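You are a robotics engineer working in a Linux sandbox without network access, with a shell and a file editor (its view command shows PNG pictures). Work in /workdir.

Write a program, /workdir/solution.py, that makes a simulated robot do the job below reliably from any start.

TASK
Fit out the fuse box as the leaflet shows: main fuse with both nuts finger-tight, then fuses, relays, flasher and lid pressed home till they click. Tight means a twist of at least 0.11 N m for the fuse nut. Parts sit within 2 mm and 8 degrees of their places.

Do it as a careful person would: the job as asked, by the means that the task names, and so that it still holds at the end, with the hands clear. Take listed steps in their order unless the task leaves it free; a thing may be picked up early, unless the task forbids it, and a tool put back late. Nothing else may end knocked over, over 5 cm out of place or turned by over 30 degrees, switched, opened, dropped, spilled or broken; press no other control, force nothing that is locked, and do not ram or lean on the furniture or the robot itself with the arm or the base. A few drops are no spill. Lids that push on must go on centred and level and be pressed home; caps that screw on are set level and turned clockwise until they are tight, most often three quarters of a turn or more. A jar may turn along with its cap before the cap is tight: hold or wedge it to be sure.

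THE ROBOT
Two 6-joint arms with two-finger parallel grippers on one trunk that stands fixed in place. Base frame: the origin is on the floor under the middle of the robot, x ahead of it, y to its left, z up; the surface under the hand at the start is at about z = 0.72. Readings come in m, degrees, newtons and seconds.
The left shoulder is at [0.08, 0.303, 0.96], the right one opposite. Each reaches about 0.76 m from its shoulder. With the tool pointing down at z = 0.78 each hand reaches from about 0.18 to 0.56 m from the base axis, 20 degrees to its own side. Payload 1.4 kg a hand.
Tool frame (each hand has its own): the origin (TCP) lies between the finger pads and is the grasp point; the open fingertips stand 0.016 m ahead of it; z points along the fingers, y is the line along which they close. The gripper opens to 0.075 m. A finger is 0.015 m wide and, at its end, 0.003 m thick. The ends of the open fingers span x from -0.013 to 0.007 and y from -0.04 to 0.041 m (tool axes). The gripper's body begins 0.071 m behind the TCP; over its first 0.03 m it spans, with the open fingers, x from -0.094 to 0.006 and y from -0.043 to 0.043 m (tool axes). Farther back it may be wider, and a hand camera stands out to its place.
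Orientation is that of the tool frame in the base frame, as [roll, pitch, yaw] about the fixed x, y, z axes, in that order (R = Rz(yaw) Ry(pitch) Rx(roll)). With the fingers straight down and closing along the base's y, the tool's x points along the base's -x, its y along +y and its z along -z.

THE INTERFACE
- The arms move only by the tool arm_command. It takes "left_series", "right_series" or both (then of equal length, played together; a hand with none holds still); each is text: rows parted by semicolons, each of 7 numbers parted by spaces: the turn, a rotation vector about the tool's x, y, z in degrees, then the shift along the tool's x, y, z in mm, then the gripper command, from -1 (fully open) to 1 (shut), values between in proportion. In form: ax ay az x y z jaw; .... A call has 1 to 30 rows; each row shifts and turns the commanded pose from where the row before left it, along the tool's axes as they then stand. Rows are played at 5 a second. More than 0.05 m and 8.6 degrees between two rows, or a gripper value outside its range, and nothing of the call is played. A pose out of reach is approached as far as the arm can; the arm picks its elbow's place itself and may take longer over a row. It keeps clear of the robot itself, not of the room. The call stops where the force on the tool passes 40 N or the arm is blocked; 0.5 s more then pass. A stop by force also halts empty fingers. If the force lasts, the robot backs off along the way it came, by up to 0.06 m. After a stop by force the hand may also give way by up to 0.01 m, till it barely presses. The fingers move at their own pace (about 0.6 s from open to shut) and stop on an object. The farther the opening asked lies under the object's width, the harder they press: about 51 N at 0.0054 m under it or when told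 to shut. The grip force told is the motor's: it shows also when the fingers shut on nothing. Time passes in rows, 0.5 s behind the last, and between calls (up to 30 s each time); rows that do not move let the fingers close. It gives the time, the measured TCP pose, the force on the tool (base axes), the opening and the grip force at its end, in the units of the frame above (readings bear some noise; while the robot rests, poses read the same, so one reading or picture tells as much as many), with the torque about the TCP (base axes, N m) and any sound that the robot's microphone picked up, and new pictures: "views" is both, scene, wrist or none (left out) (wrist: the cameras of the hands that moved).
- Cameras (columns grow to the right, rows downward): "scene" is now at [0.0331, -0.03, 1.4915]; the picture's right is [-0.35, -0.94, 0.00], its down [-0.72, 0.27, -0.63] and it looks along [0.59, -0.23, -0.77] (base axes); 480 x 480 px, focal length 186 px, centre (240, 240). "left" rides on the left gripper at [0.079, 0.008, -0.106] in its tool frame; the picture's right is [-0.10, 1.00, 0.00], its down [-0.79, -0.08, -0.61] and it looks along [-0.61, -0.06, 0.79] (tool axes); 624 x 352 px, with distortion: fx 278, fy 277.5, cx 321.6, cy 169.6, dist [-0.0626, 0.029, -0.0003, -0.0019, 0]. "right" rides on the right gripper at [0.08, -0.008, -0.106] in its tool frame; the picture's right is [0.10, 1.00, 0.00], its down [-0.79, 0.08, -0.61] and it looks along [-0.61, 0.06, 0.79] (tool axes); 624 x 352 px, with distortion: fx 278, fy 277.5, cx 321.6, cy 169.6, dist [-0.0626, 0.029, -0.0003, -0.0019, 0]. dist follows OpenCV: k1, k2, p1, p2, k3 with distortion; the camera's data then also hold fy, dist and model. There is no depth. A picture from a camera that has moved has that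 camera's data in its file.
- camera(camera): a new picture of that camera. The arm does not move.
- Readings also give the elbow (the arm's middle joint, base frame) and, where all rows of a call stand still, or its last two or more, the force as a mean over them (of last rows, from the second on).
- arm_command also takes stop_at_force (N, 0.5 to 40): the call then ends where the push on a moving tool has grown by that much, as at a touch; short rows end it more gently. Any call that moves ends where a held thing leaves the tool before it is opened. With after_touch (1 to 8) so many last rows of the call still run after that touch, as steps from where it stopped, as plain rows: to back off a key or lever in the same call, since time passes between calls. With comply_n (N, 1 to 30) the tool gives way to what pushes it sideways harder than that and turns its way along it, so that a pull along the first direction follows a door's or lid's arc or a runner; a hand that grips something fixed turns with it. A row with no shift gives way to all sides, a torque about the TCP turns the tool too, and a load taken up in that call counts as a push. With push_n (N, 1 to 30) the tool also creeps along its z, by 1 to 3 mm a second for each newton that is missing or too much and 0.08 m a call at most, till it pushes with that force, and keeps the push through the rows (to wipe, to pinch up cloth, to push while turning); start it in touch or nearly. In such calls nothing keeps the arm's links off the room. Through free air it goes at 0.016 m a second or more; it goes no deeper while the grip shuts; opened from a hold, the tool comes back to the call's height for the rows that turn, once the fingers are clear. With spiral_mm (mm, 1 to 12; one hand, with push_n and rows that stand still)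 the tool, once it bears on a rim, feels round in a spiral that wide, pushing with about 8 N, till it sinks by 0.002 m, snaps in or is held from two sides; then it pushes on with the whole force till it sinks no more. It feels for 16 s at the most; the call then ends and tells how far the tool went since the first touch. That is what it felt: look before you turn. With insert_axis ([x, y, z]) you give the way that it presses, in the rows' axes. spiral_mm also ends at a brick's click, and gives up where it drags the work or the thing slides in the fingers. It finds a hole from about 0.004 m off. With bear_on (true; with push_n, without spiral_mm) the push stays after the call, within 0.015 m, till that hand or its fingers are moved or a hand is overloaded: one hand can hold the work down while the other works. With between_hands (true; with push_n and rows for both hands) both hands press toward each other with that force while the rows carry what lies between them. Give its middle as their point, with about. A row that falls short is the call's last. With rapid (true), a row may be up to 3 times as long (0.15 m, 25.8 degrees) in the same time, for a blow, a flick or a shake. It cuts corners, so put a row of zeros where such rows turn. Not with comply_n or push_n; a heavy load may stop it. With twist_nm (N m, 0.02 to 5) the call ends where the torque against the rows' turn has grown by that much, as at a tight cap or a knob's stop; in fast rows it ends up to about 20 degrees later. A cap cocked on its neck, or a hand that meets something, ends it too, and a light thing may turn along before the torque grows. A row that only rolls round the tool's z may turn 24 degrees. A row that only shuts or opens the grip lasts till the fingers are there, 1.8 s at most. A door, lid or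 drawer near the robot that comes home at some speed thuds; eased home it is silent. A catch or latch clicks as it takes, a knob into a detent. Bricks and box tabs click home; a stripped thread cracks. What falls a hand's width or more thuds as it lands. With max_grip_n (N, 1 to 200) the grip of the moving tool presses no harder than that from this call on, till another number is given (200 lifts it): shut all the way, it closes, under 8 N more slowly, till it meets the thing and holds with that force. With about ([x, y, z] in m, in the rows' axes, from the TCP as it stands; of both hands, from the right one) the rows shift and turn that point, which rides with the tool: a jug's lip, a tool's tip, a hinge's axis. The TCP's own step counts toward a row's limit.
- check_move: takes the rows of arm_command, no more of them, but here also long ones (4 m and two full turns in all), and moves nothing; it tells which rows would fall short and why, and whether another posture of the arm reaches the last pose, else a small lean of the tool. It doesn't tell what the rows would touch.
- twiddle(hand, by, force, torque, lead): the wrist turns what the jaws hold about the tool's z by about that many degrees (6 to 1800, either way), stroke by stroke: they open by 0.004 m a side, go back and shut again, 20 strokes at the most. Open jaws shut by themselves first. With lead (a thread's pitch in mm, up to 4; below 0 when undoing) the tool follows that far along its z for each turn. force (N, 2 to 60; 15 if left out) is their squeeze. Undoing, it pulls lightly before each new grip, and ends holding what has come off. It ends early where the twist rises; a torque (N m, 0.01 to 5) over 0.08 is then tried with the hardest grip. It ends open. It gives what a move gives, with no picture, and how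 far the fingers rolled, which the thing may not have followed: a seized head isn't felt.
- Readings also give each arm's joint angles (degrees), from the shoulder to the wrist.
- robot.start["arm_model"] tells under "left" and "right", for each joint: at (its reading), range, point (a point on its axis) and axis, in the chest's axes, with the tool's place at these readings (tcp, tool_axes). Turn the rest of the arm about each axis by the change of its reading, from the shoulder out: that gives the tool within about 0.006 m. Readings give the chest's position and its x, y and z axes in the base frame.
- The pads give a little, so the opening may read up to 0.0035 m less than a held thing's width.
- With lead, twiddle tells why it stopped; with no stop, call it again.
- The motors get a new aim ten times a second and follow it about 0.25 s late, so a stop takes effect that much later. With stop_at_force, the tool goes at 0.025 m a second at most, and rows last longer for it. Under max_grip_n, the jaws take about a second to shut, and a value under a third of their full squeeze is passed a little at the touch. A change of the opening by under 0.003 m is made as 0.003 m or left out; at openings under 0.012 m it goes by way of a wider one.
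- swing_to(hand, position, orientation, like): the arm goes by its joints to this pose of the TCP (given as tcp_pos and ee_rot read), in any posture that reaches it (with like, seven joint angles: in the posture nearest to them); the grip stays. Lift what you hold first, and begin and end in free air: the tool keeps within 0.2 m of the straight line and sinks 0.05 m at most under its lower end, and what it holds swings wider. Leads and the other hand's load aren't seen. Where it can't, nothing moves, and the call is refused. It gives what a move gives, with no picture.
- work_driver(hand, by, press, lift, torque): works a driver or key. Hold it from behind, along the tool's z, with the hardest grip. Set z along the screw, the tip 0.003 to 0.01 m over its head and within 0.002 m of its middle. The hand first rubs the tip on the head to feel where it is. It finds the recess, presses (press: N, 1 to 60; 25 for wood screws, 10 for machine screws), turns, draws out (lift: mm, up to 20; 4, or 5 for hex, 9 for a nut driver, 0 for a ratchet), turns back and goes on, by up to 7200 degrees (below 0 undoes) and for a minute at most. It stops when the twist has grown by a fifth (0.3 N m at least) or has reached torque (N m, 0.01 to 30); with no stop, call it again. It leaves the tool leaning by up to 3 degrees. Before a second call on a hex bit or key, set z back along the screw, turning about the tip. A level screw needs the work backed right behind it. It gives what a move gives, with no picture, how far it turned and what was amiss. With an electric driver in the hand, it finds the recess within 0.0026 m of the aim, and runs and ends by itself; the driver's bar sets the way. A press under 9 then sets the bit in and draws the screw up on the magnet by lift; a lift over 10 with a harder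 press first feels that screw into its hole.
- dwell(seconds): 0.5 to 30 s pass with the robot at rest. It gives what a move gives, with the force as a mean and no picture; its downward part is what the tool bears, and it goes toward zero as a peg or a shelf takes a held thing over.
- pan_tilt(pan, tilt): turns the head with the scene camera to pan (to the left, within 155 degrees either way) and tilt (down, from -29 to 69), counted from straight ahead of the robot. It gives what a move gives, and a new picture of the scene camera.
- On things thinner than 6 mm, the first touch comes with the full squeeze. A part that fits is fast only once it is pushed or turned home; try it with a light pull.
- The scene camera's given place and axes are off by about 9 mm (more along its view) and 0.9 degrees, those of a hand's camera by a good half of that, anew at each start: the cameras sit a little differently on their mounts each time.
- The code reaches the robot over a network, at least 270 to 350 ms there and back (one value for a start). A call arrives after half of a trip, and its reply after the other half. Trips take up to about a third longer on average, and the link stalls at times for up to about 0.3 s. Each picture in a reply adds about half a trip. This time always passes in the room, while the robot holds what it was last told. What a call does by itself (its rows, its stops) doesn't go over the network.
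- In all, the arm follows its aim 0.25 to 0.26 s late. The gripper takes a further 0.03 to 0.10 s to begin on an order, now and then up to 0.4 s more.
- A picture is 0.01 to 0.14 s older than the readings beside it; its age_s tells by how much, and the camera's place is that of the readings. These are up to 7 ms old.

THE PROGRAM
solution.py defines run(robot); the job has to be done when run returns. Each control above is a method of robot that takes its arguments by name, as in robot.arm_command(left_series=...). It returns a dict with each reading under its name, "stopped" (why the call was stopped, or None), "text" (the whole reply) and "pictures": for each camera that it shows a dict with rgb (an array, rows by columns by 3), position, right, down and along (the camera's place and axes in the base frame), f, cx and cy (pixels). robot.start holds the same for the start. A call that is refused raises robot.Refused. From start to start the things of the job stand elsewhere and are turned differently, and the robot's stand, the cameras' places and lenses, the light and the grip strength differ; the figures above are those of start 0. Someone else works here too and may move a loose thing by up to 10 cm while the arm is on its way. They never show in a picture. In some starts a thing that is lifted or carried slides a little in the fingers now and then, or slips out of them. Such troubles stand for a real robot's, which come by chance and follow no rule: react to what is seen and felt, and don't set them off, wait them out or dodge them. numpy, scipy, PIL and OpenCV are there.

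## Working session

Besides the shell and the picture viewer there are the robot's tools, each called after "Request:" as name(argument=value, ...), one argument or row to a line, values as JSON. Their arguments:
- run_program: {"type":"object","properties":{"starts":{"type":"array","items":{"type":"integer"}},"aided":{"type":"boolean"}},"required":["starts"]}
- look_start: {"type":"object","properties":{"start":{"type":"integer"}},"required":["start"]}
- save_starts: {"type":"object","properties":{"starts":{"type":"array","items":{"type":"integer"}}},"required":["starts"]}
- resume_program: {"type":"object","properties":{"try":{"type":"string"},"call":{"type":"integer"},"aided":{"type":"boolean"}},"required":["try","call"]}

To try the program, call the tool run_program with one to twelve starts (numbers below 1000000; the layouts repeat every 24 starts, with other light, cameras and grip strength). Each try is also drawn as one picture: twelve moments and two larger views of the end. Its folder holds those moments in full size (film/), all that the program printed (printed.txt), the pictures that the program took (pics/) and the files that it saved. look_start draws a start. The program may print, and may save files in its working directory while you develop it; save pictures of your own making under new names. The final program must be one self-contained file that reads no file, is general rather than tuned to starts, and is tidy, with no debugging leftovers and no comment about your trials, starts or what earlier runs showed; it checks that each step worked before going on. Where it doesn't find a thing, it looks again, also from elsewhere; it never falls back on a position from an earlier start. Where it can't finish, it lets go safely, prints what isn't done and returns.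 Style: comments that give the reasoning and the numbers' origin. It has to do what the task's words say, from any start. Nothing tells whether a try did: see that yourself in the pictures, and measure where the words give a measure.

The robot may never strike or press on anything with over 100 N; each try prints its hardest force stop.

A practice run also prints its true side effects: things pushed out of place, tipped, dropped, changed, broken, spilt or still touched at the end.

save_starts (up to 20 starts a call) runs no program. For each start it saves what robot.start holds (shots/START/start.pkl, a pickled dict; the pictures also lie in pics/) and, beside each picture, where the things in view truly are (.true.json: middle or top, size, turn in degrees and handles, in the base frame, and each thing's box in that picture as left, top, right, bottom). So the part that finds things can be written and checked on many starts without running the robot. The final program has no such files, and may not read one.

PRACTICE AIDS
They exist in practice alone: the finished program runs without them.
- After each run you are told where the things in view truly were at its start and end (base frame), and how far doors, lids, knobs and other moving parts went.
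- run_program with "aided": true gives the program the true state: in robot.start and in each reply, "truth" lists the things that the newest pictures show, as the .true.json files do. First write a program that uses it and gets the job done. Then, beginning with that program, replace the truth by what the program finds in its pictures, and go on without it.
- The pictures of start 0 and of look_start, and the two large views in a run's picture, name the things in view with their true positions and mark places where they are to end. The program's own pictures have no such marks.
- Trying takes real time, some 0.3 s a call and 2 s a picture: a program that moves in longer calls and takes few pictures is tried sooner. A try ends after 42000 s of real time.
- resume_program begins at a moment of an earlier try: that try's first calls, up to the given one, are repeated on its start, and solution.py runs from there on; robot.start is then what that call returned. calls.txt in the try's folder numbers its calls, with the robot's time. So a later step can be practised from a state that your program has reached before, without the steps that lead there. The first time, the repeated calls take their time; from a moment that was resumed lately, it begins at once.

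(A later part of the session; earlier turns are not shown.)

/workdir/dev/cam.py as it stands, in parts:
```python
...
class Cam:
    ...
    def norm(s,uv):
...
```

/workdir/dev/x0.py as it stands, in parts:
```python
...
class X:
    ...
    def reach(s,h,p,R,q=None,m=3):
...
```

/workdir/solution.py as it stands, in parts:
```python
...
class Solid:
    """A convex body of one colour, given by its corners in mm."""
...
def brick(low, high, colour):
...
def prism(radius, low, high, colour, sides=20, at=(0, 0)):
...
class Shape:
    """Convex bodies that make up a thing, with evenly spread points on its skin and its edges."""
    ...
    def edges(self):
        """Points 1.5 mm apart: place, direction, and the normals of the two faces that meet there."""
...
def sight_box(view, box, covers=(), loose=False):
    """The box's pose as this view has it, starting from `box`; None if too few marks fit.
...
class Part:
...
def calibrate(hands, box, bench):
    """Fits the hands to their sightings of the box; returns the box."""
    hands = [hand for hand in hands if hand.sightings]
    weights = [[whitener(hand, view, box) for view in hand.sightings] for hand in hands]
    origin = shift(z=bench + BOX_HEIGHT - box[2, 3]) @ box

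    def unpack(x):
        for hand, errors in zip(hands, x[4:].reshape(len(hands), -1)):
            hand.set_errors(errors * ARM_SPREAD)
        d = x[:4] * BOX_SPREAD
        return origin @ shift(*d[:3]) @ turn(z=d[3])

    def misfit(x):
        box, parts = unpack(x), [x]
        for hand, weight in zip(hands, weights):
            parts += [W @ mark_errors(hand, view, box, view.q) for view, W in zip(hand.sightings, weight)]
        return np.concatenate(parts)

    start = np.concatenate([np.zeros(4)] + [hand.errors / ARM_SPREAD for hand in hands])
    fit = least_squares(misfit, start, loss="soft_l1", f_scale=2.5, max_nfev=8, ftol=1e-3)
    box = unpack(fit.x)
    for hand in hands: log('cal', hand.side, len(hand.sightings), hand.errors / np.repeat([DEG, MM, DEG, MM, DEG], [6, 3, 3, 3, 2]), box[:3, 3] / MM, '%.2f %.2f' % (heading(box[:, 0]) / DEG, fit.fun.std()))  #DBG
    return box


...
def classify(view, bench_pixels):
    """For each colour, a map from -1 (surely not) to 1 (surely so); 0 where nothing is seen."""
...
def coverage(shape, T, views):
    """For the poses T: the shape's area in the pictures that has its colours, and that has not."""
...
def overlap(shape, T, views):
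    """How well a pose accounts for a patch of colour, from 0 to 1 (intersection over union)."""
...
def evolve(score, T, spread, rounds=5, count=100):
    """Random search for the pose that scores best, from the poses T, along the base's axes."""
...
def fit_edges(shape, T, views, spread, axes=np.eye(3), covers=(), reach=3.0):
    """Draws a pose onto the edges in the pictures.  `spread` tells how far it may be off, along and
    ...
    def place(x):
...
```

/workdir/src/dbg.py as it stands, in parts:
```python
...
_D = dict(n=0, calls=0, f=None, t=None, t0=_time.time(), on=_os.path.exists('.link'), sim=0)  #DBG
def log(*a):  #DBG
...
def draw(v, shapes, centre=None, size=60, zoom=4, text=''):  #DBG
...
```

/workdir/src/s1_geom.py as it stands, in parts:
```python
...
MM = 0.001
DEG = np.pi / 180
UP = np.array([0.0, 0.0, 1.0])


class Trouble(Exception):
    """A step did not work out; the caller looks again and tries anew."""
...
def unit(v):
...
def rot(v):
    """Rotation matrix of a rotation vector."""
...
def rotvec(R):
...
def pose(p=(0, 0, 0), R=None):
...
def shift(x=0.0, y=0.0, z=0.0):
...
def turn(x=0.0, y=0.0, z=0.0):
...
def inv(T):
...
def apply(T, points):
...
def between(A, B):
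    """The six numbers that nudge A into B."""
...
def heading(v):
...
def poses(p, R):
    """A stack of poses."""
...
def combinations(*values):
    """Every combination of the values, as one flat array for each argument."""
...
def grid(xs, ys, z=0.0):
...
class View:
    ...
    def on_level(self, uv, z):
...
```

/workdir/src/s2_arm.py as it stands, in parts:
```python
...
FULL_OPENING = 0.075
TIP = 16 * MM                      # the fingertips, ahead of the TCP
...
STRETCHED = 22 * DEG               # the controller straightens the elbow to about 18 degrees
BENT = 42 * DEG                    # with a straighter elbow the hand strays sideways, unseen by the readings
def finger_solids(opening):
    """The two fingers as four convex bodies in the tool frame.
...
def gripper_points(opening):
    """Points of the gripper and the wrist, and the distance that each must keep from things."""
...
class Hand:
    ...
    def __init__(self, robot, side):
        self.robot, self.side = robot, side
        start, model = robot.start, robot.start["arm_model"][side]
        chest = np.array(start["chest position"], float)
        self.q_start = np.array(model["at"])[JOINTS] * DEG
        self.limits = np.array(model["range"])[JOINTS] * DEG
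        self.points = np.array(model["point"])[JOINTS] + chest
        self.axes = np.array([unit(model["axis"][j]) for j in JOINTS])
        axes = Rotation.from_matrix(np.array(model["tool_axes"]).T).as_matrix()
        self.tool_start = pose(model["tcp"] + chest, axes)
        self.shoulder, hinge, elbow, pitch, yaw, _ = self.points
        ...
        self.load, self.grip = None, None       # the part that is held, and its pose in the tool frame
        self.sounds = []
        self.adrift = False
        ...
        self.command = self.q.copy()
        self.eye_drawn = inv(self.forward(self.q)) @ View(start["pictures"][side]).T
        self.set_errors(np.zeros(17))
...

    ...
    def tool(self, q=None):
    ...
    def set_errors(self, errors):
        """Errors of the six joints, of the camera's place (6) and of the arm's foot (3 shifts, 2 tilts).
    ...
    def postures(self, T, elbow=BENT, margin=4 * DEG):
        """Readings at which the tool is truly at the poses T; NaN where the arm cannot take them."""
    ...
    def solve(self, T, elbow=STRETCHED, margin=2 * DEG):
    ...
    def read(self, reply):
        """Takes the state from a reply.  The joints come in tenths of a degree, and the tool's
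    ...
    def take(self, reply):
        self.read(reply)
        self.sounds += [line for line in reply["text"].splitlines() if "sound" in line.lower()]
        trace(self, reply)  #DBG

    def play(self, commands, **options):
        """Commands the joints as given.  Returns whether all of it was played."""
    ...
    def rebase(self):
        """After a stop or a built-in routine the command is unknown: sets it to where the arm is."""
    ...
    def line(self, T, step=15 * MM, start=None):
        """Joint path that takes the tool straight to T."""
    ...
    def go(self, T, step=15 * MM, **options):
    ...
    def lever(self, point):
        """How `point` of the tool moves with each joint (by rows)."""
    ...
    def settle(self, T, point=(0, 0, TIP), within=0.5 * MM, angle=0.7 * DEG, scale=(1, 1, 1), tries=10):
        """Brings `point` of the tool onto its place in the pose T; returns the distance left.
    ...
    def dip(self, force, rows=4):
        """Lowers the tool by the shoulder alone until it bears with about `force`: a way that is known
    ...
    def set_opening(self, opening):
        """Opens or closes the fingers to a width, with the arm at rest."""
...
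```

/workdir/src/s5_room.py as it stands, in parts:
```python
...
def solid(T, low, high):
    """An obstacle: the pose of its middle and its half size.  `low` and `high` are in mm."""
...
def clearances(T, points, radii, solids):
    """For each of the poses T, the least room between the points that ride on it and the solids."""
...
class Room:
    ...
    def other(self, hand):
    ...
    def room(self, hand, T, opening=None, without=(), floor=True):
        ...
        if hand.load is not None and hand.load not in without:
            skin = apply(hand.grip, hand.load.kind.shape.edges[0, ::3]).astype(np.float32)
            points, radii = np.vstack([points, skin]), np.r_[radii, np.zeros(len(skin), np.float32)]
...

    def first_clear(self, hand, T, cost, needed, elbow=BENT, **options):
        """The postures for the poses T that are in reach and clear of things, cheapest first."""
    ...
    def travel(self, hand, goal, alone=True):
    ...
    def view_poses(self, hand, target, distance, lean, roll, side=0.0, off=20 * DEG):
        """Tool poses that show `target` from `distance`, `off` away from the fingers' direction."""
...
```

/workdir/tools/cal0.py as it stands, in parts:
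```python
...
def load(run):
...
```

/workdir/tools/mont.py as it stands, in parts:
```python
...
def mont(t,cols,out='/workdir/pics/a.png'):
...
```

View /workdir/pics/a.png

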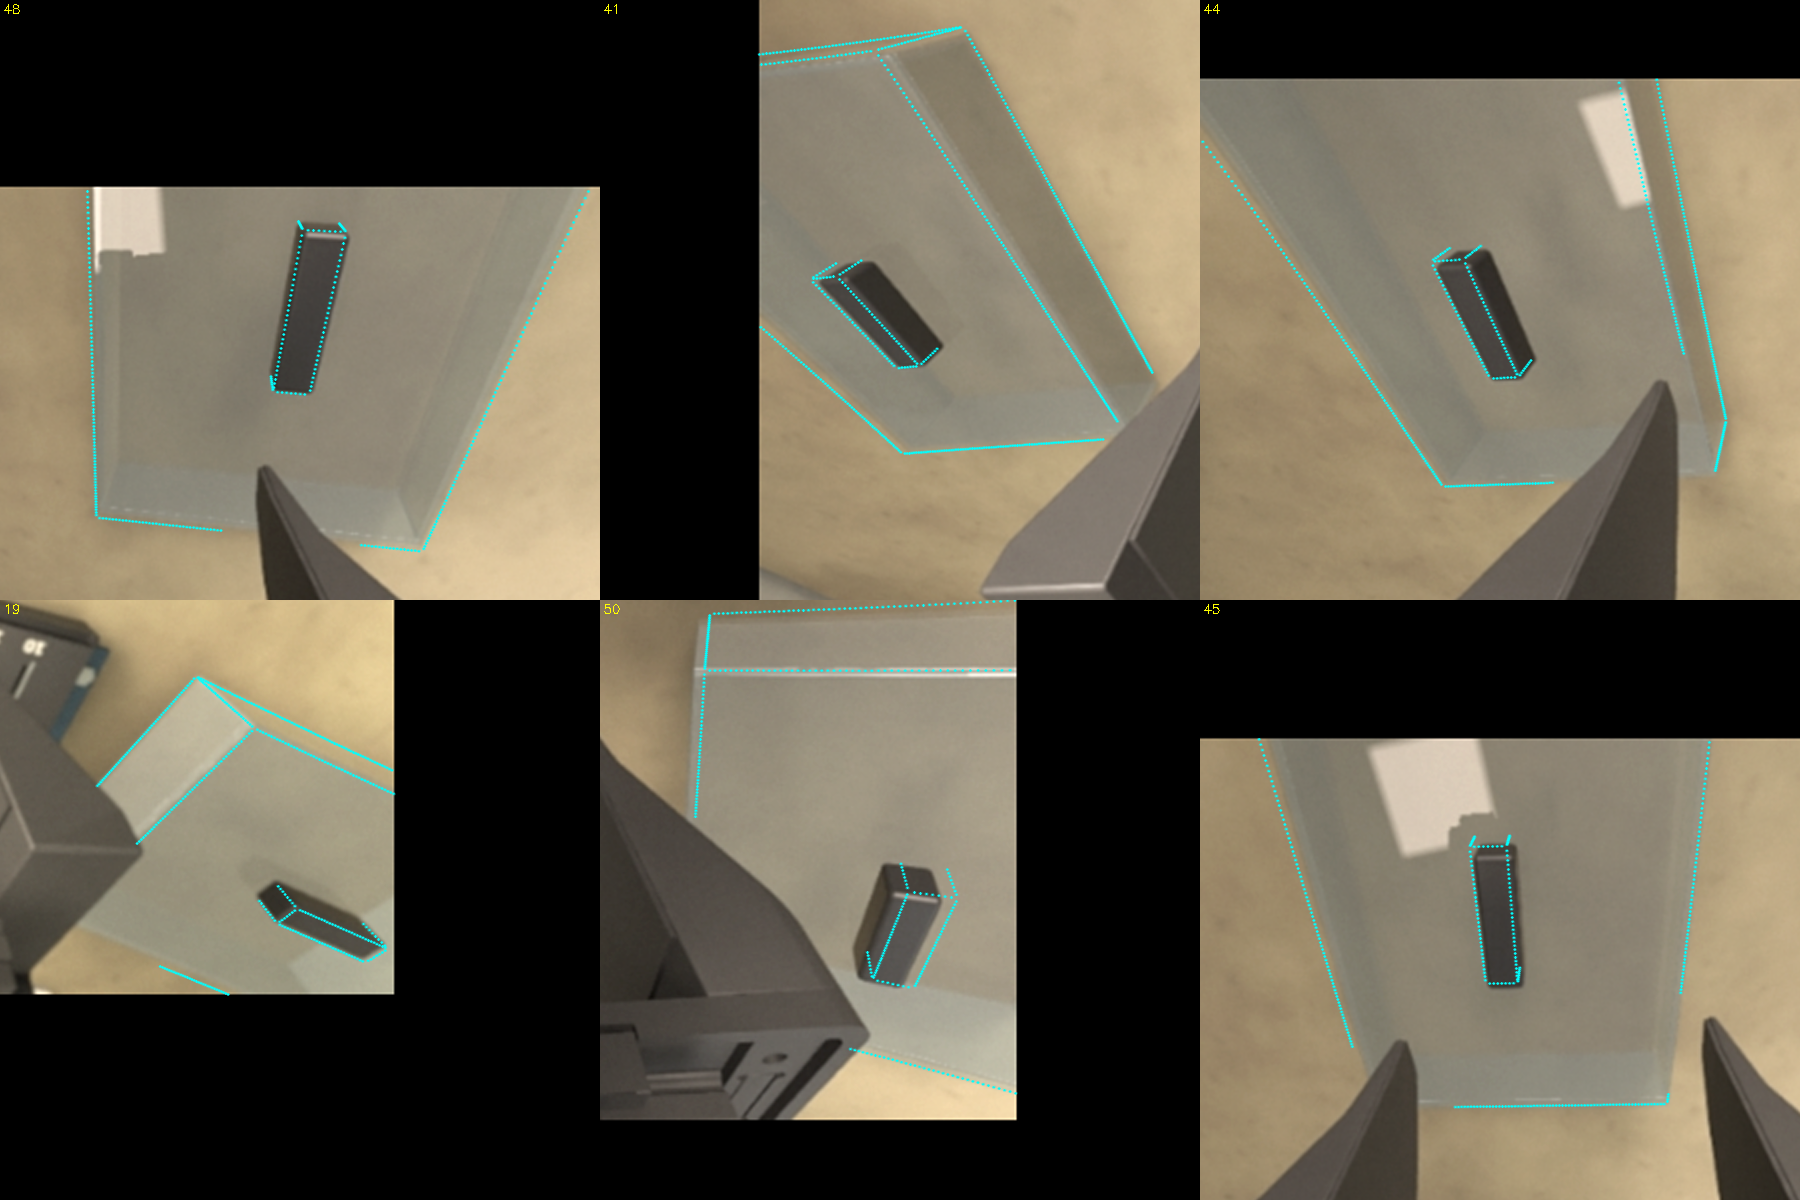

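```bash
cd /workdir; cat > src/s3k_kinds.py <<'E'


# ---------------------------------------------------------------- the parts
# A part's frame has its origin in the middle of its body; when it is fitted, its axes are the box's,
# and its head points up.  Sizes were measured with the hand cameras.

X, Y, Z = np.eye(3)
# The flat of a finger near its tip, in the tool frame.
PAD = np.array([(x, 0, 16 - s) for s in np.arange(0, 26, 0.5) for x in np.arange(6, -7.1 - 1.1 * s, -0.5)]) * MM


class Grip:
    """A way to hold a part: closing along `across` from the side `up`, with the tool leaning by `lean`.

    The fingers reach `depth` under the part's face.  They are centred on it, or else they leave
    `out` of its head free for the other hand.  `G` is the tool's pose in the part's frame.
    """

    def __init__(self, kind, up, across, lean, depth, out=None):
        self.up, self.lean, self.depth = up, lean, depth
        corners = kind.shape.corners if abs(across[2]) > 0.5 else kind.body.corners
        low, high = (corners @ across).min(), (corners @ across).max()
        self.width = high - low
        R = rot((0, -lean, 0))
        pad = PAD @ R.T
        sunk = depth - pad[:, 2].max()
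        touching = pad[pad[:, 2] + sunk > 0, 0]
        along = -touching.mean() if out is None else kind.half[2] - out - touching.max()
        face = pose(up * (kind.body.corners @ up).max() + across * (low + high) / 2, np.array([np.cross(up, across), across, -up]).T)
        self.G = face @ pose((along, 0, sunk), R)
        self.touch = depth > np.ptp(kind.shape.corners @ up) - 0.5 * MM     # the fingertips go down to the bench


class Kind:
    """A sort of part.

    ups    directions that can point up when it lies, one of each set that looks alike
    depth  how far below its head the fingers hold it when they fit it (mm)
    entry  how far above its seat it first meets the box (mm)
    turns  how many turns about its z fit its seat
    """

    def __init__(self, name, solids, ups, depth, entry, turns=2, outline=None):
        self.name, self.shape, self.ups = name, Shape(*solids), np.array(ups, float)
        self.body, self.colour = solids[0], solids[0].colour
        self.half = self.body.corners.max(0)
        self.depth, self.entry = depth * MM, entry * MM
        self.turns = np.array([turn(z=2 * np.pi * k / turns) for k in range(turns)])
        self.bulk = Shape(*solids, outline) if outline else self.shape
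        self.flat = name in ("nut", "main", "lid")        # fitted as it lies; the others lie on their side

    def resting(self, up, x, y, yaw, level):
        """Poses on a level surface; `yaw` is the heading of the head, or else of the part's x."""
        ahead = X if abs(up[2]) > 0.5 else Z
        R = Rotation.from_rotvec(np.multiply.outer(yaw, UP)).as_matrix() @ np.array([ahead, np.cross(up, ahead), up])
        return poses(np.stack(np.broadcast_arrays(x, y, level - (self.bulk.corners @ up).min()), -1), R)

    def up(self, T):
        """The direction of the part that points up at the pose T."""
        if self.name == "flasher" and abs(T[2, 2]) < 0.7:
            return unit(T[2, :3] * (1, 1, 0))
        normals = self.body.planes[:, :3]
        return normals[(normals @ T[2, :3]).argmax()].round(6)

    def acrosses(self, up):
        """The directions along which the fingers can close, coming from `up`."""
        if abs(up[2]) < 0.5:
            lines = [Z] if self.name == "nut" else [np.cross(Z, up), Z]
        elif self.name == "nut":
            lines = [rot((0, 0, k * 60 * DEG)) @ Y for k in range(3)]
        else:
            lines = [Y, X]
        return [sign * line for line in lines for sign in (1, -1)]

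    def deepest(self, up):
        """How deep the fingers go for a part that lies on the bench."""
        height = np.ptp(self.shape.corners @ up)
        return self.depth if up[2] > 0.5 else height if height < 8 * MM else min(height - 2 * MM, 21 * MM)

    @functools.cached_property
    def top_grips(self):
        """Grips for fitting it."""
        return [Grip(self, Z, across, lean * DEG, self.depth) for across in self.acrosses(Z) for lean in (0, 10, 20, 30, 40, 48, -15, -30)]

    def side_grips(self, up):
        """Grips for offering it to the other hand."""
        return [Grip(self, up, np.cross(Z, up), lean * DEG, self.deepest(up), self.depth + 0.5 * MM) for lean in (0, -15, -30, 12)]

    def any_grips(self, up):
        """Grips for moving it."""
        return [Grip(self, up, across, lean * DEG, self.deepest(up) * share)
                for across in self.acrosses(up) for lean in (0, 15, 30, 40, 50, -20, -40) for share in (1.0, 0.7)]


def centred(size, colour, at=(0, 0, 0)):
    return brick(np.array(at) - np.array(size) / 2, np.array(at) + np.array(size) / 2, colour)


def blade(colour):
    pins = [centred((5.2, 0.7, 6.5), "neutral", (x, 0, -9.4)) for x in (-4.65, 4.65)]
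    return Kind("blade", [centred((19.1, 5.1, 12.3), colour)] + pins, [Y, X, -Z, Z], 7, 6.5)


def cartridge(colour):
    return Kind("cartridge", [centred((12, 14, 22), colour)], [X, Y, Z], 7, 9)


def relay(colour):
    pins = [centred((0.8, 6.3, 11), "warm", (8.4, 0, -18))]
    pins += [centred((6.3, 0.8, 11), "warm", (x, y, -18)) for x, y in ((0, 8.4), (0, -8.4), (-8.0, 0))]
    return Kind("relay", [centred((28, 28, 25), colour)] + pins, [Y, -Z, Z], 11, 11, turns=1)


KINDS = {**{colour + " blade": blade(colour) for colour in ("red", "blue", "yellow", "green", "warm")},
         **{colour + " cartridge": cartridge(colour) for colour in ("pink", "green")},
         **{colour + " relay": relay(colour) for colour in ("neutral", "blue")},
         "flasher": Kind("flasher", [prism(14, -13, 13, "neutral")] + [centred((6.3, 0.8, 11), "warm", (0, y, -18.5)) for y in (-5, 5)],
                         [Y, -Z, Z], 11, 11),
         "nut": Kind("nut", [prism(7.5, -5, 5, "neutral", 6)], [Z, Y], 6.5, 15, turns=24),
         "main": Kind("main", [centred((18, 26, 12), "neutral")] + [centred((16, 21, 1.5), "warm", (0, y, -5.25)) for y in (-23.5, 23.5)],
                      [Z, -Z, X], 8.5, 17),
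         "lid": Kind("lid", [centred((12, 50, 16), "neutral")], [Z], 13, 10, outline=brick((-71, -98.5, -51), (71, 98.5, -8), None))}


class Part:
    """One part of the job.  `seat` is its pose in the box frame when it is fitted."""

    def __init__(self, name, kind, x, y, z):
        self.name, self.kind, self.seat = name, KINDS[kind], shift(x * MM, y * MM, z * MM)
        self.T = None           # where it was last seen
        self.fitted = False

    def blocks(self):
        """The part as obstacles: its body and each pin."""
        return [solid(self.T, body.corners.min(0) / MM, body.corners.max(0) / MM) for body in self.kind.bulk.solids]


def parts_list():
    """The parts in the order of the leaflet."""
    blades = [("10 A", "red"), ("15 A", "blue"), ("20 A", "yellow"), ("10 A", "red"),
              ("30 A", "green"), ("15 A", "blue"), ("5 A", "warm"), ("20 A", "yellow")]
    return [Part("main fuse", "main", 0.5, -43, 8), Part("left nut", "nut", 0.5, -18, 8.5), Part("right nut", "nut", 0.5, -68, 8.5),
            Part("30 A cartridge", "pink cartridge", 0.6, 74, 2), Part("40 A cartridge", "green cartridge", 0.6, 36, 2),
            Part("horn relay", "neutral relay", 43.5, 70.1, 12.5), Part("fan relay", "blue relay", 43.5, 23.1, 12.5),
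            Part("pump relay", "neutral relay", 43.5, -23.9, 12.5), Part("flasher", "flasher", 43.5, -70, 13),
            *[Part("%s fuse of slot %d" % (rating, k + 1), colour + " blade", -43.4, 70 - 20 * k, 6.15)
              for k, (rating, colour) in enumerate(blades)],
            Part("lid", "lid", 0, 0, 41)]
E
cat > src/s7_plan.py <<'E'


# ---------------------------------------------------------------- planning
# Most parts lie on their side, and no one grip both lifts them and fits them.  So one hand picks the
# part with its head sticking out, and the other takes it by the head.  A part that lies badly for
# this is first moved to a better place.

def backed(T, distance):
    """Tool poses drawn back, half upward and half along the fingers."""
    way = UP - T[..., :3, 2]
    return poses(T[..., :3, 3] + distance * way / np.linalg.norm(way, axis=-1, keepdims=True), T[..., :3, :3])


def strain(hand, q):
    """A cost for postures near the joints' limits or with a straight elbow; NaN when out of reach."""
    margin = np.minimum(q - hand.limits[:, 0], hand.limits[:, 1] - q).min(-1)
    return np.clip(1 - margin / (20 * DEG), 0, None) + 2 * np.clip(1 - (q[..., 2] - STRETCHED) / (35 * DEG), 0, None)


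def gripper_gap(A, a, B, b):
    """The room between two grippers at the poses A and B with the openings a and b, fingertips aside."""
    (ours, our_radii), (theirs, their_radii) = gripper_points(round(a, 3)), gripper_points(round(b, 3))
    ours, our_radii = apply(inv(B) @ A, ours[our_radii > 0]), our_radii[our_radii > 0]
    return min((cKDTree(theirs[their_radii == r]).query(ours, distance_upper_bound=0.15)[0] - our_radii).min() - r
               for r in np.unique(their_radii)[1:])


@functools.lru_cache(maxsize=1)
def meeting_places():
    """Random poses low over the bench between the arms, among which a handover is sought."""
    places = np.random.default_rng(0).uniform([0.26, -0.12, 0.79], [0.40, 0.12, 0.89], (20000, 3))
    return poses(places, Rotation.random(len(places), random_state=0).as_matrix())


class Planner(Finder):
    def seating(self, hand, part, G, width):
        """The best of the part's equal seats for a hand that holds it by G: cost, pose in the box frame."""
        seats = part.seat @ part.kind.turns
        T = self.box @ seats @ G
        cost = strain(hand, hand.postures(T, STRETCHED + 6 * DEG)) + strain(hand, hand.postures(shift(z=part.kind.entry + 0.012) @ T, STRETCHED))
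        cost += 0.3 * (1 + T[:, :3, 0] @ self.box[:3, 0])        # from the front the camera sees most marks
        for k in np.argsort(cost)[:3]:
            if cost[k] < 9 and self.room(hand, T[k], width + 5 * MM, [part])[0] > 1.2 * MM:
                return cost[k], seats[k]
        return np.inf, None

    def fitting_grips(self, part):
        """The hands and grips that can fit the part, best first."""
        options = [(self.seating(hand, part, grip.G, grip.width)[0] + abs(grip.lean) / (25 * DEG) + (grip.width > 20 * MM) * 0.5, hand, grip)
                   for hand in self.hands for grip in part.kind.top_grips]
        options.sort(key=lambda option: option[0])
        return [option for option in options if option[0] < min(options[0][0] + 2.0, np.inf)]

    def ways(self, part, up, fitting):
        """The hands and grips that can start the part to its seat when it lies with `up` upward."""
        if up[2] > 0.5:
            return fitting
        ways = []
        for grip in part.kind.side_grips(up) if up[2] > -0.5 and not part.kind.flat else ():
            for hand in self.hands:
                costs = (cost for cost, taker, top in fitting
                         if taker is not hand and gripper_gap(grip.G, grip.width + 0.012, top.G, top.width + 0.01) > 8 * MM)
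                ways += [(cost + abs(grip.lean) / (40 * DEG), hand, grip) for cost in itertools.islice(costs, 1)]
        return ways

    def grasp_cost(self, hand, part, T, grip, elbow=BENT):
        """Cost of closing the fingers at the pose T, and the opening to come with."""
        cost = strain(hand, hand.postures(T, elbow)) + 0 * strain(hand, hand.postures(backed(T, 0.035), STRETCHED))
        if cost < 9:
            way = np.array([backed(T, d) for d in (1.5 * MM, 8 * MM, 20 * MM, 35 * MM)])
            for k, spare in enumerate((16 * MM, 10 * MM, 6 * MM)):
                opening = min(grip.width + spare, FULL_OPENING)
                room = self.room(hand, way, opening, [part] if part.kind.name != "lid" else [], floor=False).min()
                if room > 0.5 * MM and self.room(hand, way[0], opening, [part])[0] > 0:
                    return cost + 0.5 * k + np.clip(1.5 - room / (2 * MM), 0, None), opening
        return np.inf, None

    def direct(self, part, fitting):
        """A hand, grip and opening with which the part can go from where it lies to its seat."""
        options = [(cost + extra, hand, grip, opening) for cost, hand, grip in self.ways(part, part.kind.up(part.T), fitting)
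                   for extra, opening in [self.grasp_cost(hand, part, part.T @ grip.G, grip)] if extra < 2.5]
        return min(options, key=lambda option: option[0])[1:] if options else None

    def fetches(self, part):
        """Hands, grips, twists and openings that can lift the part, best first.  Where no grip is in
        reach, the fingers come twisted against the part and turn it as they close."""
        up, options = part.kind.up(part.T), []
        for twists in ([0], [-12, 12], [-25, 25], [-38, 38]):
            for hand, grip, twist in itertools.product(self.hands, part.kind.any_grips(up), np.array(twists) * DEG):
                T = part.T @ pose(R=rot(up * twist)) @ grip.G
                extra, opening = self.grasp_cost(hand, part, T, grip, STRETCHED)
                if extra < 9:
                    cost = extra + abs(grip.lean) / (30 * DEG) + 3 * (1 - grip.depth / part.kind.deepest(up)) + 0.7 * abs(grip.G[2, 1])
                    options.append((cost + abs(twist) / (15 * DEG), hand, grip, twist, opening))
            if options:
                return sorted(options, key=lambda option: option[0])
        return []

    def free_places(self, part):
        """Places on the bench with room for the part and the fingers, and a cost for each."""
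        places = grid(np.arange(0.22, 0.56, 0.02), np.arange(-0.34, 0.35, 0.02), self.bench).reshape(-1, 3)
        radius = np.linalg.norm(part.kind.bulk.corners[:, :2], axis=1).max() if part.kind.flat else part.kind.shape.high[2] * 2
        solids = self.solids([part])
        room = np.min([np.linalg.norm(np.clip(np.abs(apply(inv(S), places + (0, 0, 0.004))) - half, 0, None), axis=1) for S, half in solids], 0) - radius
        cost = np.clip(1 - room / 0.04, 0, None) * 2 + np.linalg.norm(places[:, :2] - (0.3, 0), axis=1) * 3
        keep = np.flatnonzero(room > (-0.03 if part.kind.name == "lid" else 0.008))
        keep = keep[np.argsort(cost[keep])[:70]]
        return places[keep], cost[keep]

    def staging(self, part, hand, G, fitting):
        """Where a hand that holds the part by G best lays it down: cost and pose.

        Best is a pose from which it can go to its seat.  A part that lies on a wrong face is laid
        on a better one if the grip allows.
        """
        kind, (places, crowded) = part.kind, self.free_places(part)
        k, yaw = combinations(np.arange(len(places)), np.arange(0, 360, 15) * DEG)
        now, options = kind.up(part.T), []
        for up in [now] + [np.cross(G[:3, 1], now).round(6) * sign for sign in (1, -1)]:
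            if G[:3, 2] @ up > -0.6 or kind.up(pose(R=np.array([up] * 3))) @ up < 0.99:
                continue
            P = kind.resting(up, places[k, 0], places[k, 1], yaw, self.bench)
            cost = crowded[k] + strain(hand, hand.postures(P @ G, STRETCHED + 8 * DEG)) + 2.0 * (up @ now < 0.9)
            P, cost = P[cost < 9], cost[cost < 9]
            stuck = 8.0 - 3 * (up[2] if kind.flat else -abs(up[2])) + 8 * np.linalg.norm(P[:, :2, 3] - (0.3, 0), axis=1)
            options += [(c, T, None) for c, T in zip(cost + stuck, P)]
            for way in self.ways(part, up, fitting)[:12]:
                total = cost + way[0] - fitting[0][0] + 2 * strain(way[1], way[1].postures(P @ way[2].G))
                options += [(total[i], P[i], way) for i in np.argsort(total)[:40] if total[i] < 20]
        options.sort(key=lambda option: option[0])
        for cost, P, way in options[:150]:
            if self.can_lay(part, hand, P, G) and (way is None or self.grasp_cost(way[1], part, P @ way[2].G, way[2])[0] < 1.5):
                return cost, P
        return np.inf, None

    def can_lay(self, part, hand, P, G):
        skin = part.kind.bulk.edges[0].astype(np.float32)
        opening = np.ptp(part.kind.body.corners @ G[:3, 1]) + 0.012
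        return (clearances(P[None], skin, np.zeros(len(skin), np.float32), self.solids([part]))[0] > 8 * MM
                and self.room(hand, shift(z=1.5 * MM) @ P @ G, opening, [part])[0] > 0
                and self.room(hand, P @ G, opening, [part], floor=False)[0] > 5 * MM
                and not np.isnan(hand.postures(shift(z=0.03) @ P @ G, STRETCHED)[0]))

    def meeting(self, giver, taker, fitting):
        """A pose in the air for the part that `giver` holds, and the grip by which `taker` takes it."""
        A, best = inv(giver.grip), (np.inf, None, None)
        places = meeting_places()
        cost = strain(giver, giver.postures(places @ A)) + 3 * (places[:, 2, 3] - 0.79)
        places, cost = places[cost < 9], cost[cost < 9]
        for extra, hand, grip in fitting:
            if hand is taker and extra < best[0] and gripper_gap(A, giver.opening + 0.012, grip.G, grip.width + 0.01) > 6 * MM:
                away = grip.G @ shift(z=-0.05)
                total = extra + cost + strain(taker, taker.postures(places @ grip.G)) + 0.5 * strain(taker, taker.postures(places @ away, STRETCHED))
                for k in np.argsort(total)[:30]:
                    if total[k] < best[0] and min(self.room(giver, places[k] @ np.array([A, A @ shift(z=-0.05)])).min(),
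                                                  self.room(taker, places[k] @ np.array([grip.G, away]), 0.04).min()) > 0.02:
                        best = total[k], places[k], grip
        return best[1:]
E
cat > src/s6_find.py <<'E'


class Finder(Room):
    def look(self, hand):
        hand.play([hand.command], views="wrist")
        return hand.view(hand.reply["pictures"][hand.side])

    def paint(self, view):
        uv = np.stack(np.meshgrid(np.arange(0, 624, 4.), np.arange(0, 352, 4.)), -1)
        P = apply(inv(self.box), view.on_level(uv, self.bench))
        ok = (np.abs(P[..., 0] + .03) < .23) & (np.abs(P[..., 1] + .1) < .42) & ~((np.abs(P[..., 0]) < .1) & (np.abs(P[..., 1] + .12) < .26))
        classify(view, (cv2.resize(ok.astype(np.uint8), (624, 352)) * view.free) > 0)

    def locate(self, part, views):
        k = part.kind
        for v in views: self.paint(v)
        up = k.up(part.T); old = part.T
        x, y, yaw = combinations([-.003, .003], [-.003, .003], heading(part.T[:3, 0 if abs(up[2]) > .5 else 2]) + np.array([-5, 5]) * DEG)
        T = k.resting(up, part.T[0, 3] + x, part.T[1, 3] + y, yaw, .72)
        T = evolve(lambda T: np.subtract(*coverage(k.shape, T, views)), T, np.array([2, 2, 0, 0, 0, 8]) * U6)[0] if k.name != 'lid' else part.T
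        part.T, con = fit_edges(k.bulk, T, views, np.array([2, 2, .5, .5, .5, 8]) * U6)
        log('locate', part.name, (part.T - old)[:3, 3] / MM, '%.1f' % (between(old, part.T)[3:] @ up / DEG), '%.2f %.2f' % (overlap(k.shape, part.T, views), con))
        shot(views[-1], [(k.bulk, part.T)], 'loc')

    def fingers(self):
        return [(Solid(corners / MM, None), hand.tool()) for hand in self.hands for corners in finger_solids(hand.opening)]

    def in_hand(self, hand, views, spread):
        T, old = hand.tool(), hand.grip.copy()
        P, con = fit_edges(hand.load.kind.shape, T @ hand.grip, views, np.array(spread) * U6, T[:3, :3], self.fingers(), 4)
        hand.grip = inv(T) @ P
        log('in hand', hand.load.name, hand.grip[:3, 3] / MM, 'change', (hand.grip - old)[:3, 3] / MM, rotvec(hand.grip[:3, :3] @ old[:3, :3].T) / DEG, '%.2f' % con)
        for v in views: shot(v, [(hand.load.kind.shape, P)], 'hand')

    def box_in(self, view):
        covers = [apply(inv(self.box) @ part.T, body.corners) for part in self.parts if part.fitted for body in part.kind.shape.solids]
        hand = view.hand
        if hand.load is not None:
            covers += [apply(inv(self.box) @ view.tool @ hand.grip, body.corners) for body in hand.load.kind.shape.solids]
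        box = sight_box(view, self.box, covers)
        if box is None: log('no box')  #DBG
        return self.box if box is None else box
E
cat > src/s8_work.py <<'E'


# ---------------------------------------------------------------- the work

class Fitter(Planner):
    def shut(self, hand, width):
        """Closes the fingers; the pads give by up to 3.5 mm."""
        hand.jaw = 1.0
        hand.play([hand.command] * 3)
        log('shut', hand.side, hand.opening, width)  #DBG
        return width - 3.5 * MM < hand.opening < width + 1.5 * MM

    def lower(self, hand, T, within=0.5 * MM):
        """Brings the fingers down until they or their load touch, at about the pose T."""
        way = hand.lever((0, 0, TIP))[1]
        hand.settle(pose(way / way[2] * 2 * MM) @ T, within=within, scale=(1, 1, 0.5))
        hand.dip(2.0)

    def pick(self, hand, part, grip, opening, twist=0.0):
        def goal():
            return part.T @ pose(R=rot(grip.up * twist)) @ grip.G

        log('PICK', part.name, hand.side, grip.up, grip.G[:3, 1], '%.0f %.0f' % (grip.lean / DEG, twist / DEG), grip.depth, opening)  #DBG
        hand.set_opening(opening)
        self.travel(hand, hand.solve(backed(goal(), 0.035)))
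        self.locate(part, [self.look(hand)])
        hand.go(backed(goal(), 8 * MM))
        hand.settle(backed(goal(), 8 * MM), within=1.5 * MM)
        self.locate(part, [self.look(hand)])
        if grip.touch:
            self.lower(hand, goal())
        else:
            hand.settle(goal(), scale=(1, 1, 0.7))
        held = self.shut(hand, grip.width)
        grasp = inv(hand.tool()) @ part.T @ pose(R=rot(grip.up * twist))
        hand.go(backed(hand.tool(), 0.04))
        if not held:
            raise Trouble("the fingers missed the " + part.name)
        hand.load, hand.grip = part, inv(grip.G)
        hand.grip[0, 3] = grasp[0, 3]
        if not grip.touch: hand.grip[2, 3] = grasp[2, 3]
        self.in_hand(hand, [self.look(hand)], [1.5, 0.3, 0.6, 1, 2, 1])

    def lay(self, hand, P):
        part, T = hand.load, P @ inv(hand.grip)
        log('LAY', part.name, P[:3, 3], part.kind.up(P))  #DBG
        self.travel(hand, hand.solve(shift(z=0.03) @ T))
        hand.go(shift(z=4 * MM) @ T)
        self.lower(hand, T, 1.2 * MM)
        part.T = hand.tool() @ hand.grip
        hand.set_opening(hand.opening + 0.012)
        hand.load = None
        hand.go(backed(hand.tool(), 0.035))

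    def hand_over(self, giver, fitting):
        taker, part = self.other(giver), giver.load
        P, grip = self.meeting(giver, taker, fitting)
        if P is None:
            raise Trouble("no handover was found for the " + part.name)
        log('MEET', P[:3, 3], (P @ inv(giver.grip))[:3, 2], (P @ grip.G)[:3, 2], grip.G[:3, 1], grip.lean / DEG)  #DBG
        self.travel(giver, giver.solve(P @ inv(giver.grip)))
        taker.set_opening(grip.width + 0.01)
        P = giver.tool() @ giver.grip
        self.travel(taker, taker.solve(P @ grip.G @ shift(z=-0.05)), alone=False)
        taker.go(P @ grip.G @ shift(z=-0.02))
        taker.settle(P @ grip.G @ shift(z=-0.02), within=1.5 * MM)
        view = self.look(taker)
        Q, con = fit_edges(part.kind.shape, P, [view], np.array([2, 2, 2, 1, 1, 1]) * U6, covers=self.fingers(), reach=4)
        log('seen by taker', (Q - P)[:3, 3] @ taker.tool()[:3, :3] / MM, '%.2f' % con); shot(view, [(part.kind.shape, Q)], 'pre')  #DBG
        taker.go(Q @ grip.G @ shift(z=-3 * MM))
        taker.settle(Q @ grip.G)
        if not self.shut(taker, grip.width):
            raise Trouble("the %s hand missed the %s" % (taker.side, part.name))
        giver.set_opening(giver.opening + 0.012)
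        taker.play([taker.command])
        taker.load, taker.grip, giver.load = part, inv(grip.G), None
        taker.grip[[0, 2], 3] = (inv(taker.tool()) @ Q)[[0, 2], 3]
        giver.go(giver.tool() @ shift(z=-0.025))
        giver.set_opening(0.06)
        views = self.look(taker), giver.view()
        self.in_hand(taker, views, [1.5, 0.3, 1.5, 1, 3, 1])
        giver.go(giver.tool() @ shift(z=-0.025))

    def bring(self, part):
        """Gets the part into a hand that can fit it."""
        fitting = self.fitting_grips(part)
        for _ in range(4):
            way = self.direct(part, fitting)
            if way is not None:
                hand, grip, opening = way
                self.pick(hand, part, grip, opening)
                if grip.up[2] > 0.5:
                    return hand
                self.hand_over(hand, fitting)
                return self.other(hand)
            options = []
            for hand in self.hands:
                for cost, _, grip, twist, opening in [option for option in self.fetches(part) if option[1] is hand][:4]:
                    options.append((cost + self.staging(part, hand, grip.G, fitting)[0], hand, grip, opening, twist))
            _, hand, grip, opening, twist = min(options, key=lambda option: option[0])
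            self.pick(hand, part, grip, opening, twist)
            self.lay(hand, self.staging(part, hand, grip.G, fitting)[1])
        raise Trouble("the %s could not be brought to its seat" % part.name)

    def offset(self, hand, seat, view):
        """Where the held part is in a picture of the box, against its seat."""
        return inv(self.box_in(view) @ seat) @ view.tool @ hand.grip

    def aim(self, hand, seat, dx=0.0, dy=0.0):
        """Steers the held part by the box's marks to just above its seat, and lowers it until it touches."""
        kind = hand.load.kind
        point = apply(hand.grip, (0, 0, kind.bulk.low[2]))
        way = hand.lever(point)[1]
        above = shift(dx, dy, kind.entry) @ seat @ inv(hand.grip)
        hand.go(shift(z=4 * MM) @ self.box @ above, learn=False)
        hand.settle(lambda view: pose(way / way[2] * 2 * MM) @ self.box_in(view) @ above, point, scale=(1, 1, 0.5))
        log('aimed', self.told(hand, seat))  #DBG
        hand.dip(3.0)
        log('dipped', self.told(hand, seat), hand.force)  #DBG

    def told(self, hand, seat):  #DBG
        v = hand.view(hand.reply['pictures'][hand.side]) if hand.side in hand.reply.get('pictures', {}) else hand.view(); P = self.offset(hand, seat, v); low = np.array([0, 0, hand.load.kind.bulk.low[2]])  #DBG
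        return np.r_[apply(P, low) - low, rotvec(P[:3, :3])] / U6  #DBG
E
python3 - <<'E'
s=open('src/s5_room.py').read()
s=s.replace("hand.load.kind.shape.edges[0, ::3]","hand.load.kind.bulk.edges[0, ::3]")
open('src/s5_room.py','w').write(s)
s=open('src/s1_geom.py').read()
s=s.replace("UP = np.array([0.0, 0.0, 1.0])","UP = np.array([0.0, 0.0, 1.0])\nU6 = np.repeat([MM, DEG], 3)        # units of three shifts and three turns")
open('src/s1_geom.py','w').write(s)
s=open('src/s2_arm.py').read()
s=s.replace('''self.sounds += [line for line in reply["text"].splitlines() if "sound" in line.lower()]''','''self.heard += " ".join(line for line in reply["text"].splitlines() if line.startswith("heard"))''').replace("self.sounds = []",'self.heard = ""')
open('src/s2_arm.py','w').write(s)
s=open('src/dbg.py').read()
s+='''_S = []  #DBG
def shot(v, shapes, text='', centre=None, size=None):  #DBG
    if not _D['on']: return  #DBG
    if size is None: size = float(np.clip(2.6 * 278 * (shapes[0][0].high - shapes[0][0].low).max() / np.linalg.norm(shapes[0][1][:3, 3] - v.centre), 60, 400))  #DBG
    _os.makedirs('s', exist_ok=True); _S.append(0)  #DBG
    cv2.imwrite('s/%04d.jpg' % len(_S), cv2.resize(draw(v, shapes, centre, size, 240.01 / size, '%d%s %s' % (v.n, v.hand.side[0], text)), (240, 240)))  #DBG
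'''
open('src/dbg.py','w').write(s)
E
cat > dev/x1.py <<'E'


# experiment helpers
def from017(robot, s):
    run = '/workdir/runs/017_start%d/' % s
    now = robot.start; robot.start = _pk.load(open(run + 'start.pkl', 'rb'))
    r = Fitter(robot); robot.start = now
    r.box, cal = _pk.load(open(run + 'cal2.pkl', 'rb')); r.surveyed = True
    for h in r.hands:
        h.set_errors(cal[h.side]); h.sightings = [None] * 12
        if 'left_tcp_pos' in now and hasattr(robot, 'arm_command'): h.read(now); h.rebase()
    seed(r, s)
    return r

def seed(r, s):
    import json, glob
    T = []
    for f in glob.glob('/workdir/shots/%d/pics/*.true.json' % s) + glob.glob('/workdir/dev/extra%d.json' % s): T += [t for t in json.load(open(f))['things'] if not any(u['centre'] == t['centre'] for u in T)]
    names = {'main fuse': 'main', 'fuse nut': 'nut', 'ten amp fuse': '10 A f', 'fifteen amp fuse': '15 A f', 'twenty amp fuse': '20 A f', 'thirty amp fuse': '30 A f', 'five amp fuse': '5 A f', 'cartridge fuse': 'cartridge', 'flasher unit': 'flasher', 'fuse box lid': 'lid'}
    for t in T:
        key = names.get(t['name'], t['name'])
        ps = [p for p in r.parts if p.T is None and (key in p.name if key[0] != '5' else p.name.startswith(key))]
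        if not ps: continue
        p = ps[0]; k = p.kind
        yaw = t['yaw'] * DEG + {'relay': np.pi, 'main': np.pi / 2, 'cartridge': np.pi / 2, 'lid': np.pi / 2}.get(k.name, 0)
        p.T = k.resting(k.ups[0], *t['centre'][:2], yaw, .72) @ pose(-(k.shape.low + k.shape.high) / 2 * [0, 0, 1 - k.ups[0][2]])

def extra(h): return [l for l in h.reply['text'].splitlines() if not l.startswith(('left_', 'right_', 'time', 'chest', 'head')) and 'joints allow' not in l]

def observe(r, o, h, target, want):
    distance, lean, roll, side = combinations([.15, .18, .22, .26, .3], np.arange(0, 56, 8) * DEG, np.arange(-90, 91, 30) * DEG, np.arange(-30, 31, 15) * DEG)
    T, sight = r.view_poses(o, target, distance, lean, roll, side, 18 * DEG)
    for q in r.first_clear(o, T, lambda q: np.log(distance) - 2 * np.abs(sight @ want), 15 * MM):
        if gripper_gap(o.tool(q), o.opening, h.tool(), h.opening) > .04: return r.travel(o, q, False)

def truth(r, h, name):
    rep = r.robot.camera(camera=h.side)
    for t in rep.get('truth') or []:
        P = apply(inv(r.box), t['centre']) / MM
        if name in t['name'] and abs(P[0]) < 80 and abs(P[1]) < 110: log('   truth', t['name'], P, t['size'], t['yaw'], t['tilt'], t['foot_top_z'])
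E
echo '{"things":[{"name":"fuse nut","centre":[0.257,-0.081,0.725],"yaw":-115},{"name":"fuse box lid","centre":[0.527,0.196,0.749],"yaw":75}]}' > dev/extra3.json
cat > tools/shots <<'E'
#!/usr/bin/env python3
# shots RUN [first [last [cols]]]
import sys,glob,cv2;sys.path.insert(0,'/workdir/tools');from mont import mont
r=sys.argv[1];run=sorted(glob.glob('/workdir/runs/'+r+('' if 'start' in r else '_*')))[-1]
F=sorted(glob.glob(run+'/s/*.jpg'));a=[int(x) for x in sys.argv[2:]]
print(len(F));F=F[a[0] if a else 0:a[1] if len(a)>1 and a[1] else None][:40]
mont([cv2.imread(f) for f in F],a[2] if len(a)>2 else 8)
E
chmod +x tools/shots; tools/build dev/x1.py
cat > /tmp/p.py <<'E'
import sys,time;sys.path[:0]=['/workdir']
from solution import *
import solution,pickle
class Rb: start=pickle.load(open('runs/017_start3/start.pkl','rb'))
r=from017(Rb,3)
for p in r.parts:
    t=time.time();fit=r.fitting_grips(p);t1=time.time()-t
    w=r.direct(p,fit);t2=time.time()-t
    print(p.name,p.T[:2,3],len(fit),[('%.1f'%c,h.side[0],g.G[:3,1].round(1).tolist(),round(g.lean/DEG)) for c,h,g in fit[:2]],'direct',w and (w[0].side,round(w[1].lean/DEG),w[2]),'%.2f %.2f'%(t1,t2))
    if w is None:
        t=time.time();F=r.fetches(p);t1=time.time()-t
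        if not F: print('   none');continue
        c,h,g,tw,op=F[0];sc,P=r.staging(p,h,g.G,fit)
        print('    fetch',len(F),'%.1f'%c,h.side,g.G[:3,1],round(g.lean/DEG),tw/DEG,op,'stage %.1f'%sc,P is not None and (P[:2,3],p.kind.up(P)),'%.2f %.2f'%(t1,time.time()-t))
        if P is None: continue
        p.T=P;w=r.direct(p,fit)
    if w and not p.kind.flat:
        h,g,op=w;h.load,h.grip,h.opening=p,inv(g.G),g.width;t=time.time();P,top=r.meeting(h,r.other(h),fit);h.load=None
        print('    meet',round(g.lean/DEG),P is not None and (P[:3,3],P[:3,2],top.G[:3,1],round(top.lean/DEG)),'%.2f'%(time.time()-t))
    p.T=r.box@p.seat;p.fitted=True
E
OMP_NUM_THREADS=1 python3 /tmp/p.py
```

```text
main fuse [0.27 0.26] 18 [('0.3', 'r', [1.0, 0.0, 0.0], 0), ('0.3', 'r', [-1.0, 0.0, 0.0], 0)] direct ('right', 30, np.float64(0.034)) 0.12 0.14
left nut [0.35 0.01] 0 [] direct None 0.60 0.60
    fetch 67 0.0 left [ 0. -1.  0.] 0 0.0 0.02899038105676658 stage 5.0 (array([0.3, 0. ]), array([ 0., -0.,  1.])) 0.61 0.63
right nut [ 0.26 -0.08] 0 [] direct None 0.54 0.54
    fetch 37 0.0 left [0. 1. 0.] 0 0.0 0.02899038105676658 stage 5.0 (array([0.3, 0. ]), array([ 0., -0.,  1.])) 0.76 0.77
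30 A cartridge [ 0.5  -0.44] 36 [('0.4', 'l', [0.0, 1.0, 0.0], 10), ('0.4', 'l', [0.0, -1.0, 0.0], 10)] direct ('right', 12, np.float64(0.024)) 0.11 0.14
    meet 12 (array([ 0.32, -0.11,  0.79]), array([-0.14,  0.72,  0.68]), array([1., 0., 0.]), 10) 0.09
40 A cartridge [ 0.65 -0.42] 38 [('0.8', 'r', [0.0, 1.0, 0.0], 10), ('0.8', 'r', [0.0, -1.0, 0.0], 10)] direct None 0.12 0.13
    fetch 2 3.3 right [ 0. -1.  0.] 50 25.0 0.03 stage 0.0 (array([0.3, 0. ]), array([ 1., -0., -0.])) 0.29 0.33
    meet 0 (array([0.3 , 0.07, 0.81]), array([-0.2 , -0.74,  0.64]), array([0., 1., 0.]), 10) 0.09
horn relay [ 0.35 -0.42] 15 [('1.4', 'l', [0.0, 1.0, 0.0], 20), ('1.7', 'l', [0.0, 1.0, 0.0], 30)] direct None 0.06 0.09
    fetch 28 0.7 right [0. 0. 1.] 0 0.0 0.052000000000000005 stage 0.1 (array([0.28, 0.  ]), array([ 0.,  1., -0.])) 0.17 0.21
    meet 0 (array([ 0.34, -0.1 ,  0.8 ]), array([-0.25,  0.59,  0.77]), array([0., 1., 0.]), 20) 0.11
fan relay [0.61 0.02] 13 [('1.3', 'r', [0.0, 1.0, 0.0], 20), ('1.7', 'l', [0.0, 1.0, 0.0], 30)] direct None 0.06 0.07
    fetch 3 2.7 right [-1.  0.  0.] 40 0.0 0.044 stage 0.1 (array([0.28, 0.  ]), array([ 0.,  1., -0.])) 0.16 0.21
    meet 0 (array([0.33, 0.08, 0.79]), array([ 0.05, -0.81,  0.59]), array([0., 1., 0.]), 20) 0.03
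pump relay [ 0.6  -0.05] 14 [('1.3', 'r', [0.0, 1.0, 0.0], 20), ('1.4', 'r', [0.0, 1.0, 0.0], 10)] direct None 0.06 0.07
    fetch 5 1.2 right [-1.  0.  0.] 30 0.0 0.044 stage 0.1 (array([0.28, 0.  ]), array([ 0.,  1., -0.])) 0.15 0.19
    meet 0 (array([0.33, 0.08, 0.79]), array([ 0.05, -0.81,  0.59]), array([0., 1., 0.]), 20) 0.03
flasher [ 0.3  -0.08] 30 [('0.9', 'r', [0.0, 1.0, 0.0], 10), ('0.9', 'r', [0.0, -1.0, 0.0], 10)] direct ('left', 0, np.float64(0.044)) 0.12 0.18
    meet 0 (array([0.33, 0.08, 0.79]), array([ 0.05, -0.81,  0.59]), array([0., 1., 0.]), 10) 0.07
10 A fuse of slot 1 [ 0.61 -0.24] 36 [('0.0', 'l', [0.0, 1.0, 0.0], 0), ('0.0', 'l', [0.0, -1.0, 0.0], 0)] direct None 0.14 0.15
    fetch 4 1.0 right [-1.  0.  0.] 30 0.0 0.035100000000000006 stage 0.0 (array([0.3, 0. ]), array([ 0.,  1., -0.])) 0.23 0.26
    meet 0 (array([ 0.38, -0.05,  0.79]), array([-0.59,  0.64,  0.49]), array([ 0., -1.,  0.]), 0) 0.12
15 A fuse of slot 2 [ 0.62 -0.34] 46 [('0.3', 'l', [1.0, 0.0, 0.0], 0), ('0.3', 'l', [-1.0, 0.0, 0.0], 0)] direct None 0.14 0.14
    fetch 6 1.5 right [-1.  0.  0.] 40 0.0 0.035100000000000006 stage 0.0 (array([0.3, 0. ]), array([ 0.,  1., -0.])) 0.16 0.20
    meet 0 (array([ 0.34, -0.1 ,  0.8 ]), array([-0.25,  0.59,  0.77]), array([0., 1., 0.]), 10) 0.36
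20 A fuse of slot 3 [ 0.62 -0.18] 44 [('0.0', 'r', [0.0, 1.0, 0.0], 0), ('0.0', 'r', [0.0, -1.0, 0.0], 0)] direct None 0.16 0.17
    fetch 4 1.0 right [-1.  0.  0.] 30 0.0 0.035100000000000006 stage 0.0 (array([0.3, 0. ]), array([ 0.,  1., -0.])) 0.09 0.12
    meet 0 (array([0.33, 0.08, 0.79]), array([ 0.05, -0.81,  0.59]), array([0., 1., 0.]), 0) 0.06
10 A fuse of slot 4 [ 0.45 -0.16] 36 [('0.0', 'r', [0.0, 1.0, 0.0], 0), ('0.0', 'r', [0.0, -1.0, 0.0], 0)] direct None 0.16 0.24
   none
30 A fuse of slot 5 [ 0.36 -0.15] 36 [('0.0', 'r', [0.0, 1.0, 0.0], 0), ('0.0', 'r', [0.0, -1.0, 0.0], 0)] direct ('right', 0, np.float64(0.035100000000000006)) 0.16 0.20
    meet 0 (array([ 0.34, -0.1 ,  0.8 ]), array([-0.25,  0.59,  0.77]), array([0., 1., 0.]), 20) 0.18
15 A fuse of slot 6 [ 0.3  -0.24] 34 [('0.0', 'r', [0.0, 1.0, 0.0], 0), ('0.0', 'r', [0.0, -1.0, 0.0], 0)] direct None 0.16 0.17
    fetch 26 0.0 right [1. 0. 0.] 0 0.0 0.035100000000000006 stage 0.0 (array([0.3, 0. ]), array([ 0.,  1., -0.])) 0.32 0.35
    meet 0 (array([0.33, 0.08, 0.79]), array([ 0.05, -0.81,  0.59]), array([0., 1., 0.]), 0) 0.07
5 A fuse of slot 7 [ 0.62 -0.12] 36 [('0.0', 'r', [0.0, 1.0, 0.0], 0), ('0.0', 'r', [0.0, -1.0, 0.0], 0)] direct None 0.17 0.17
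    fetch 4 1.0 right [-1.  0.  0.] 30 0.0 0.035100000000000006 stage 0.0 (array([0.3, 0. ]), array([ 0.,  1., -0.])) 0.11 0.15
    meet 0 (array([0.33, 0.08, 0.79]), array([ 0.05, -0.81,  0.59]), array([0., 1., 0.]), 0) 0.06
20 A fuse of slot 8 [ 0.28 -0.31] 32 [('0.0', 'r', [0.0, 1.0, 0.0], 0), ('0.0', 'r', [0.0, -1.0, 0.0], 0)] direct None 0.17 0.18
    fetch 18 0.0 right [1. 0. 0.] 0 0.0 0.035100000000000006 stage 0.0 (array([0.3, 0. ]), array([ 0.,  1., -0.])) 0.17 0.20
    meet 0 (array([0.33, 0.08, 0.79]), array([ 0.05, -0.81,  0.59]), array([0., 1., 0.]), 0) 0.07
lid [0.53 0.2 ] 40 [('0.7', 'r', [1.0, 0.0, 0.0], 10), ('0.7', 'r', [-1.0, 0.0, 0.0], 10)] direct ('left', 30, np.float64(0.028)) 0.16 0.22
```

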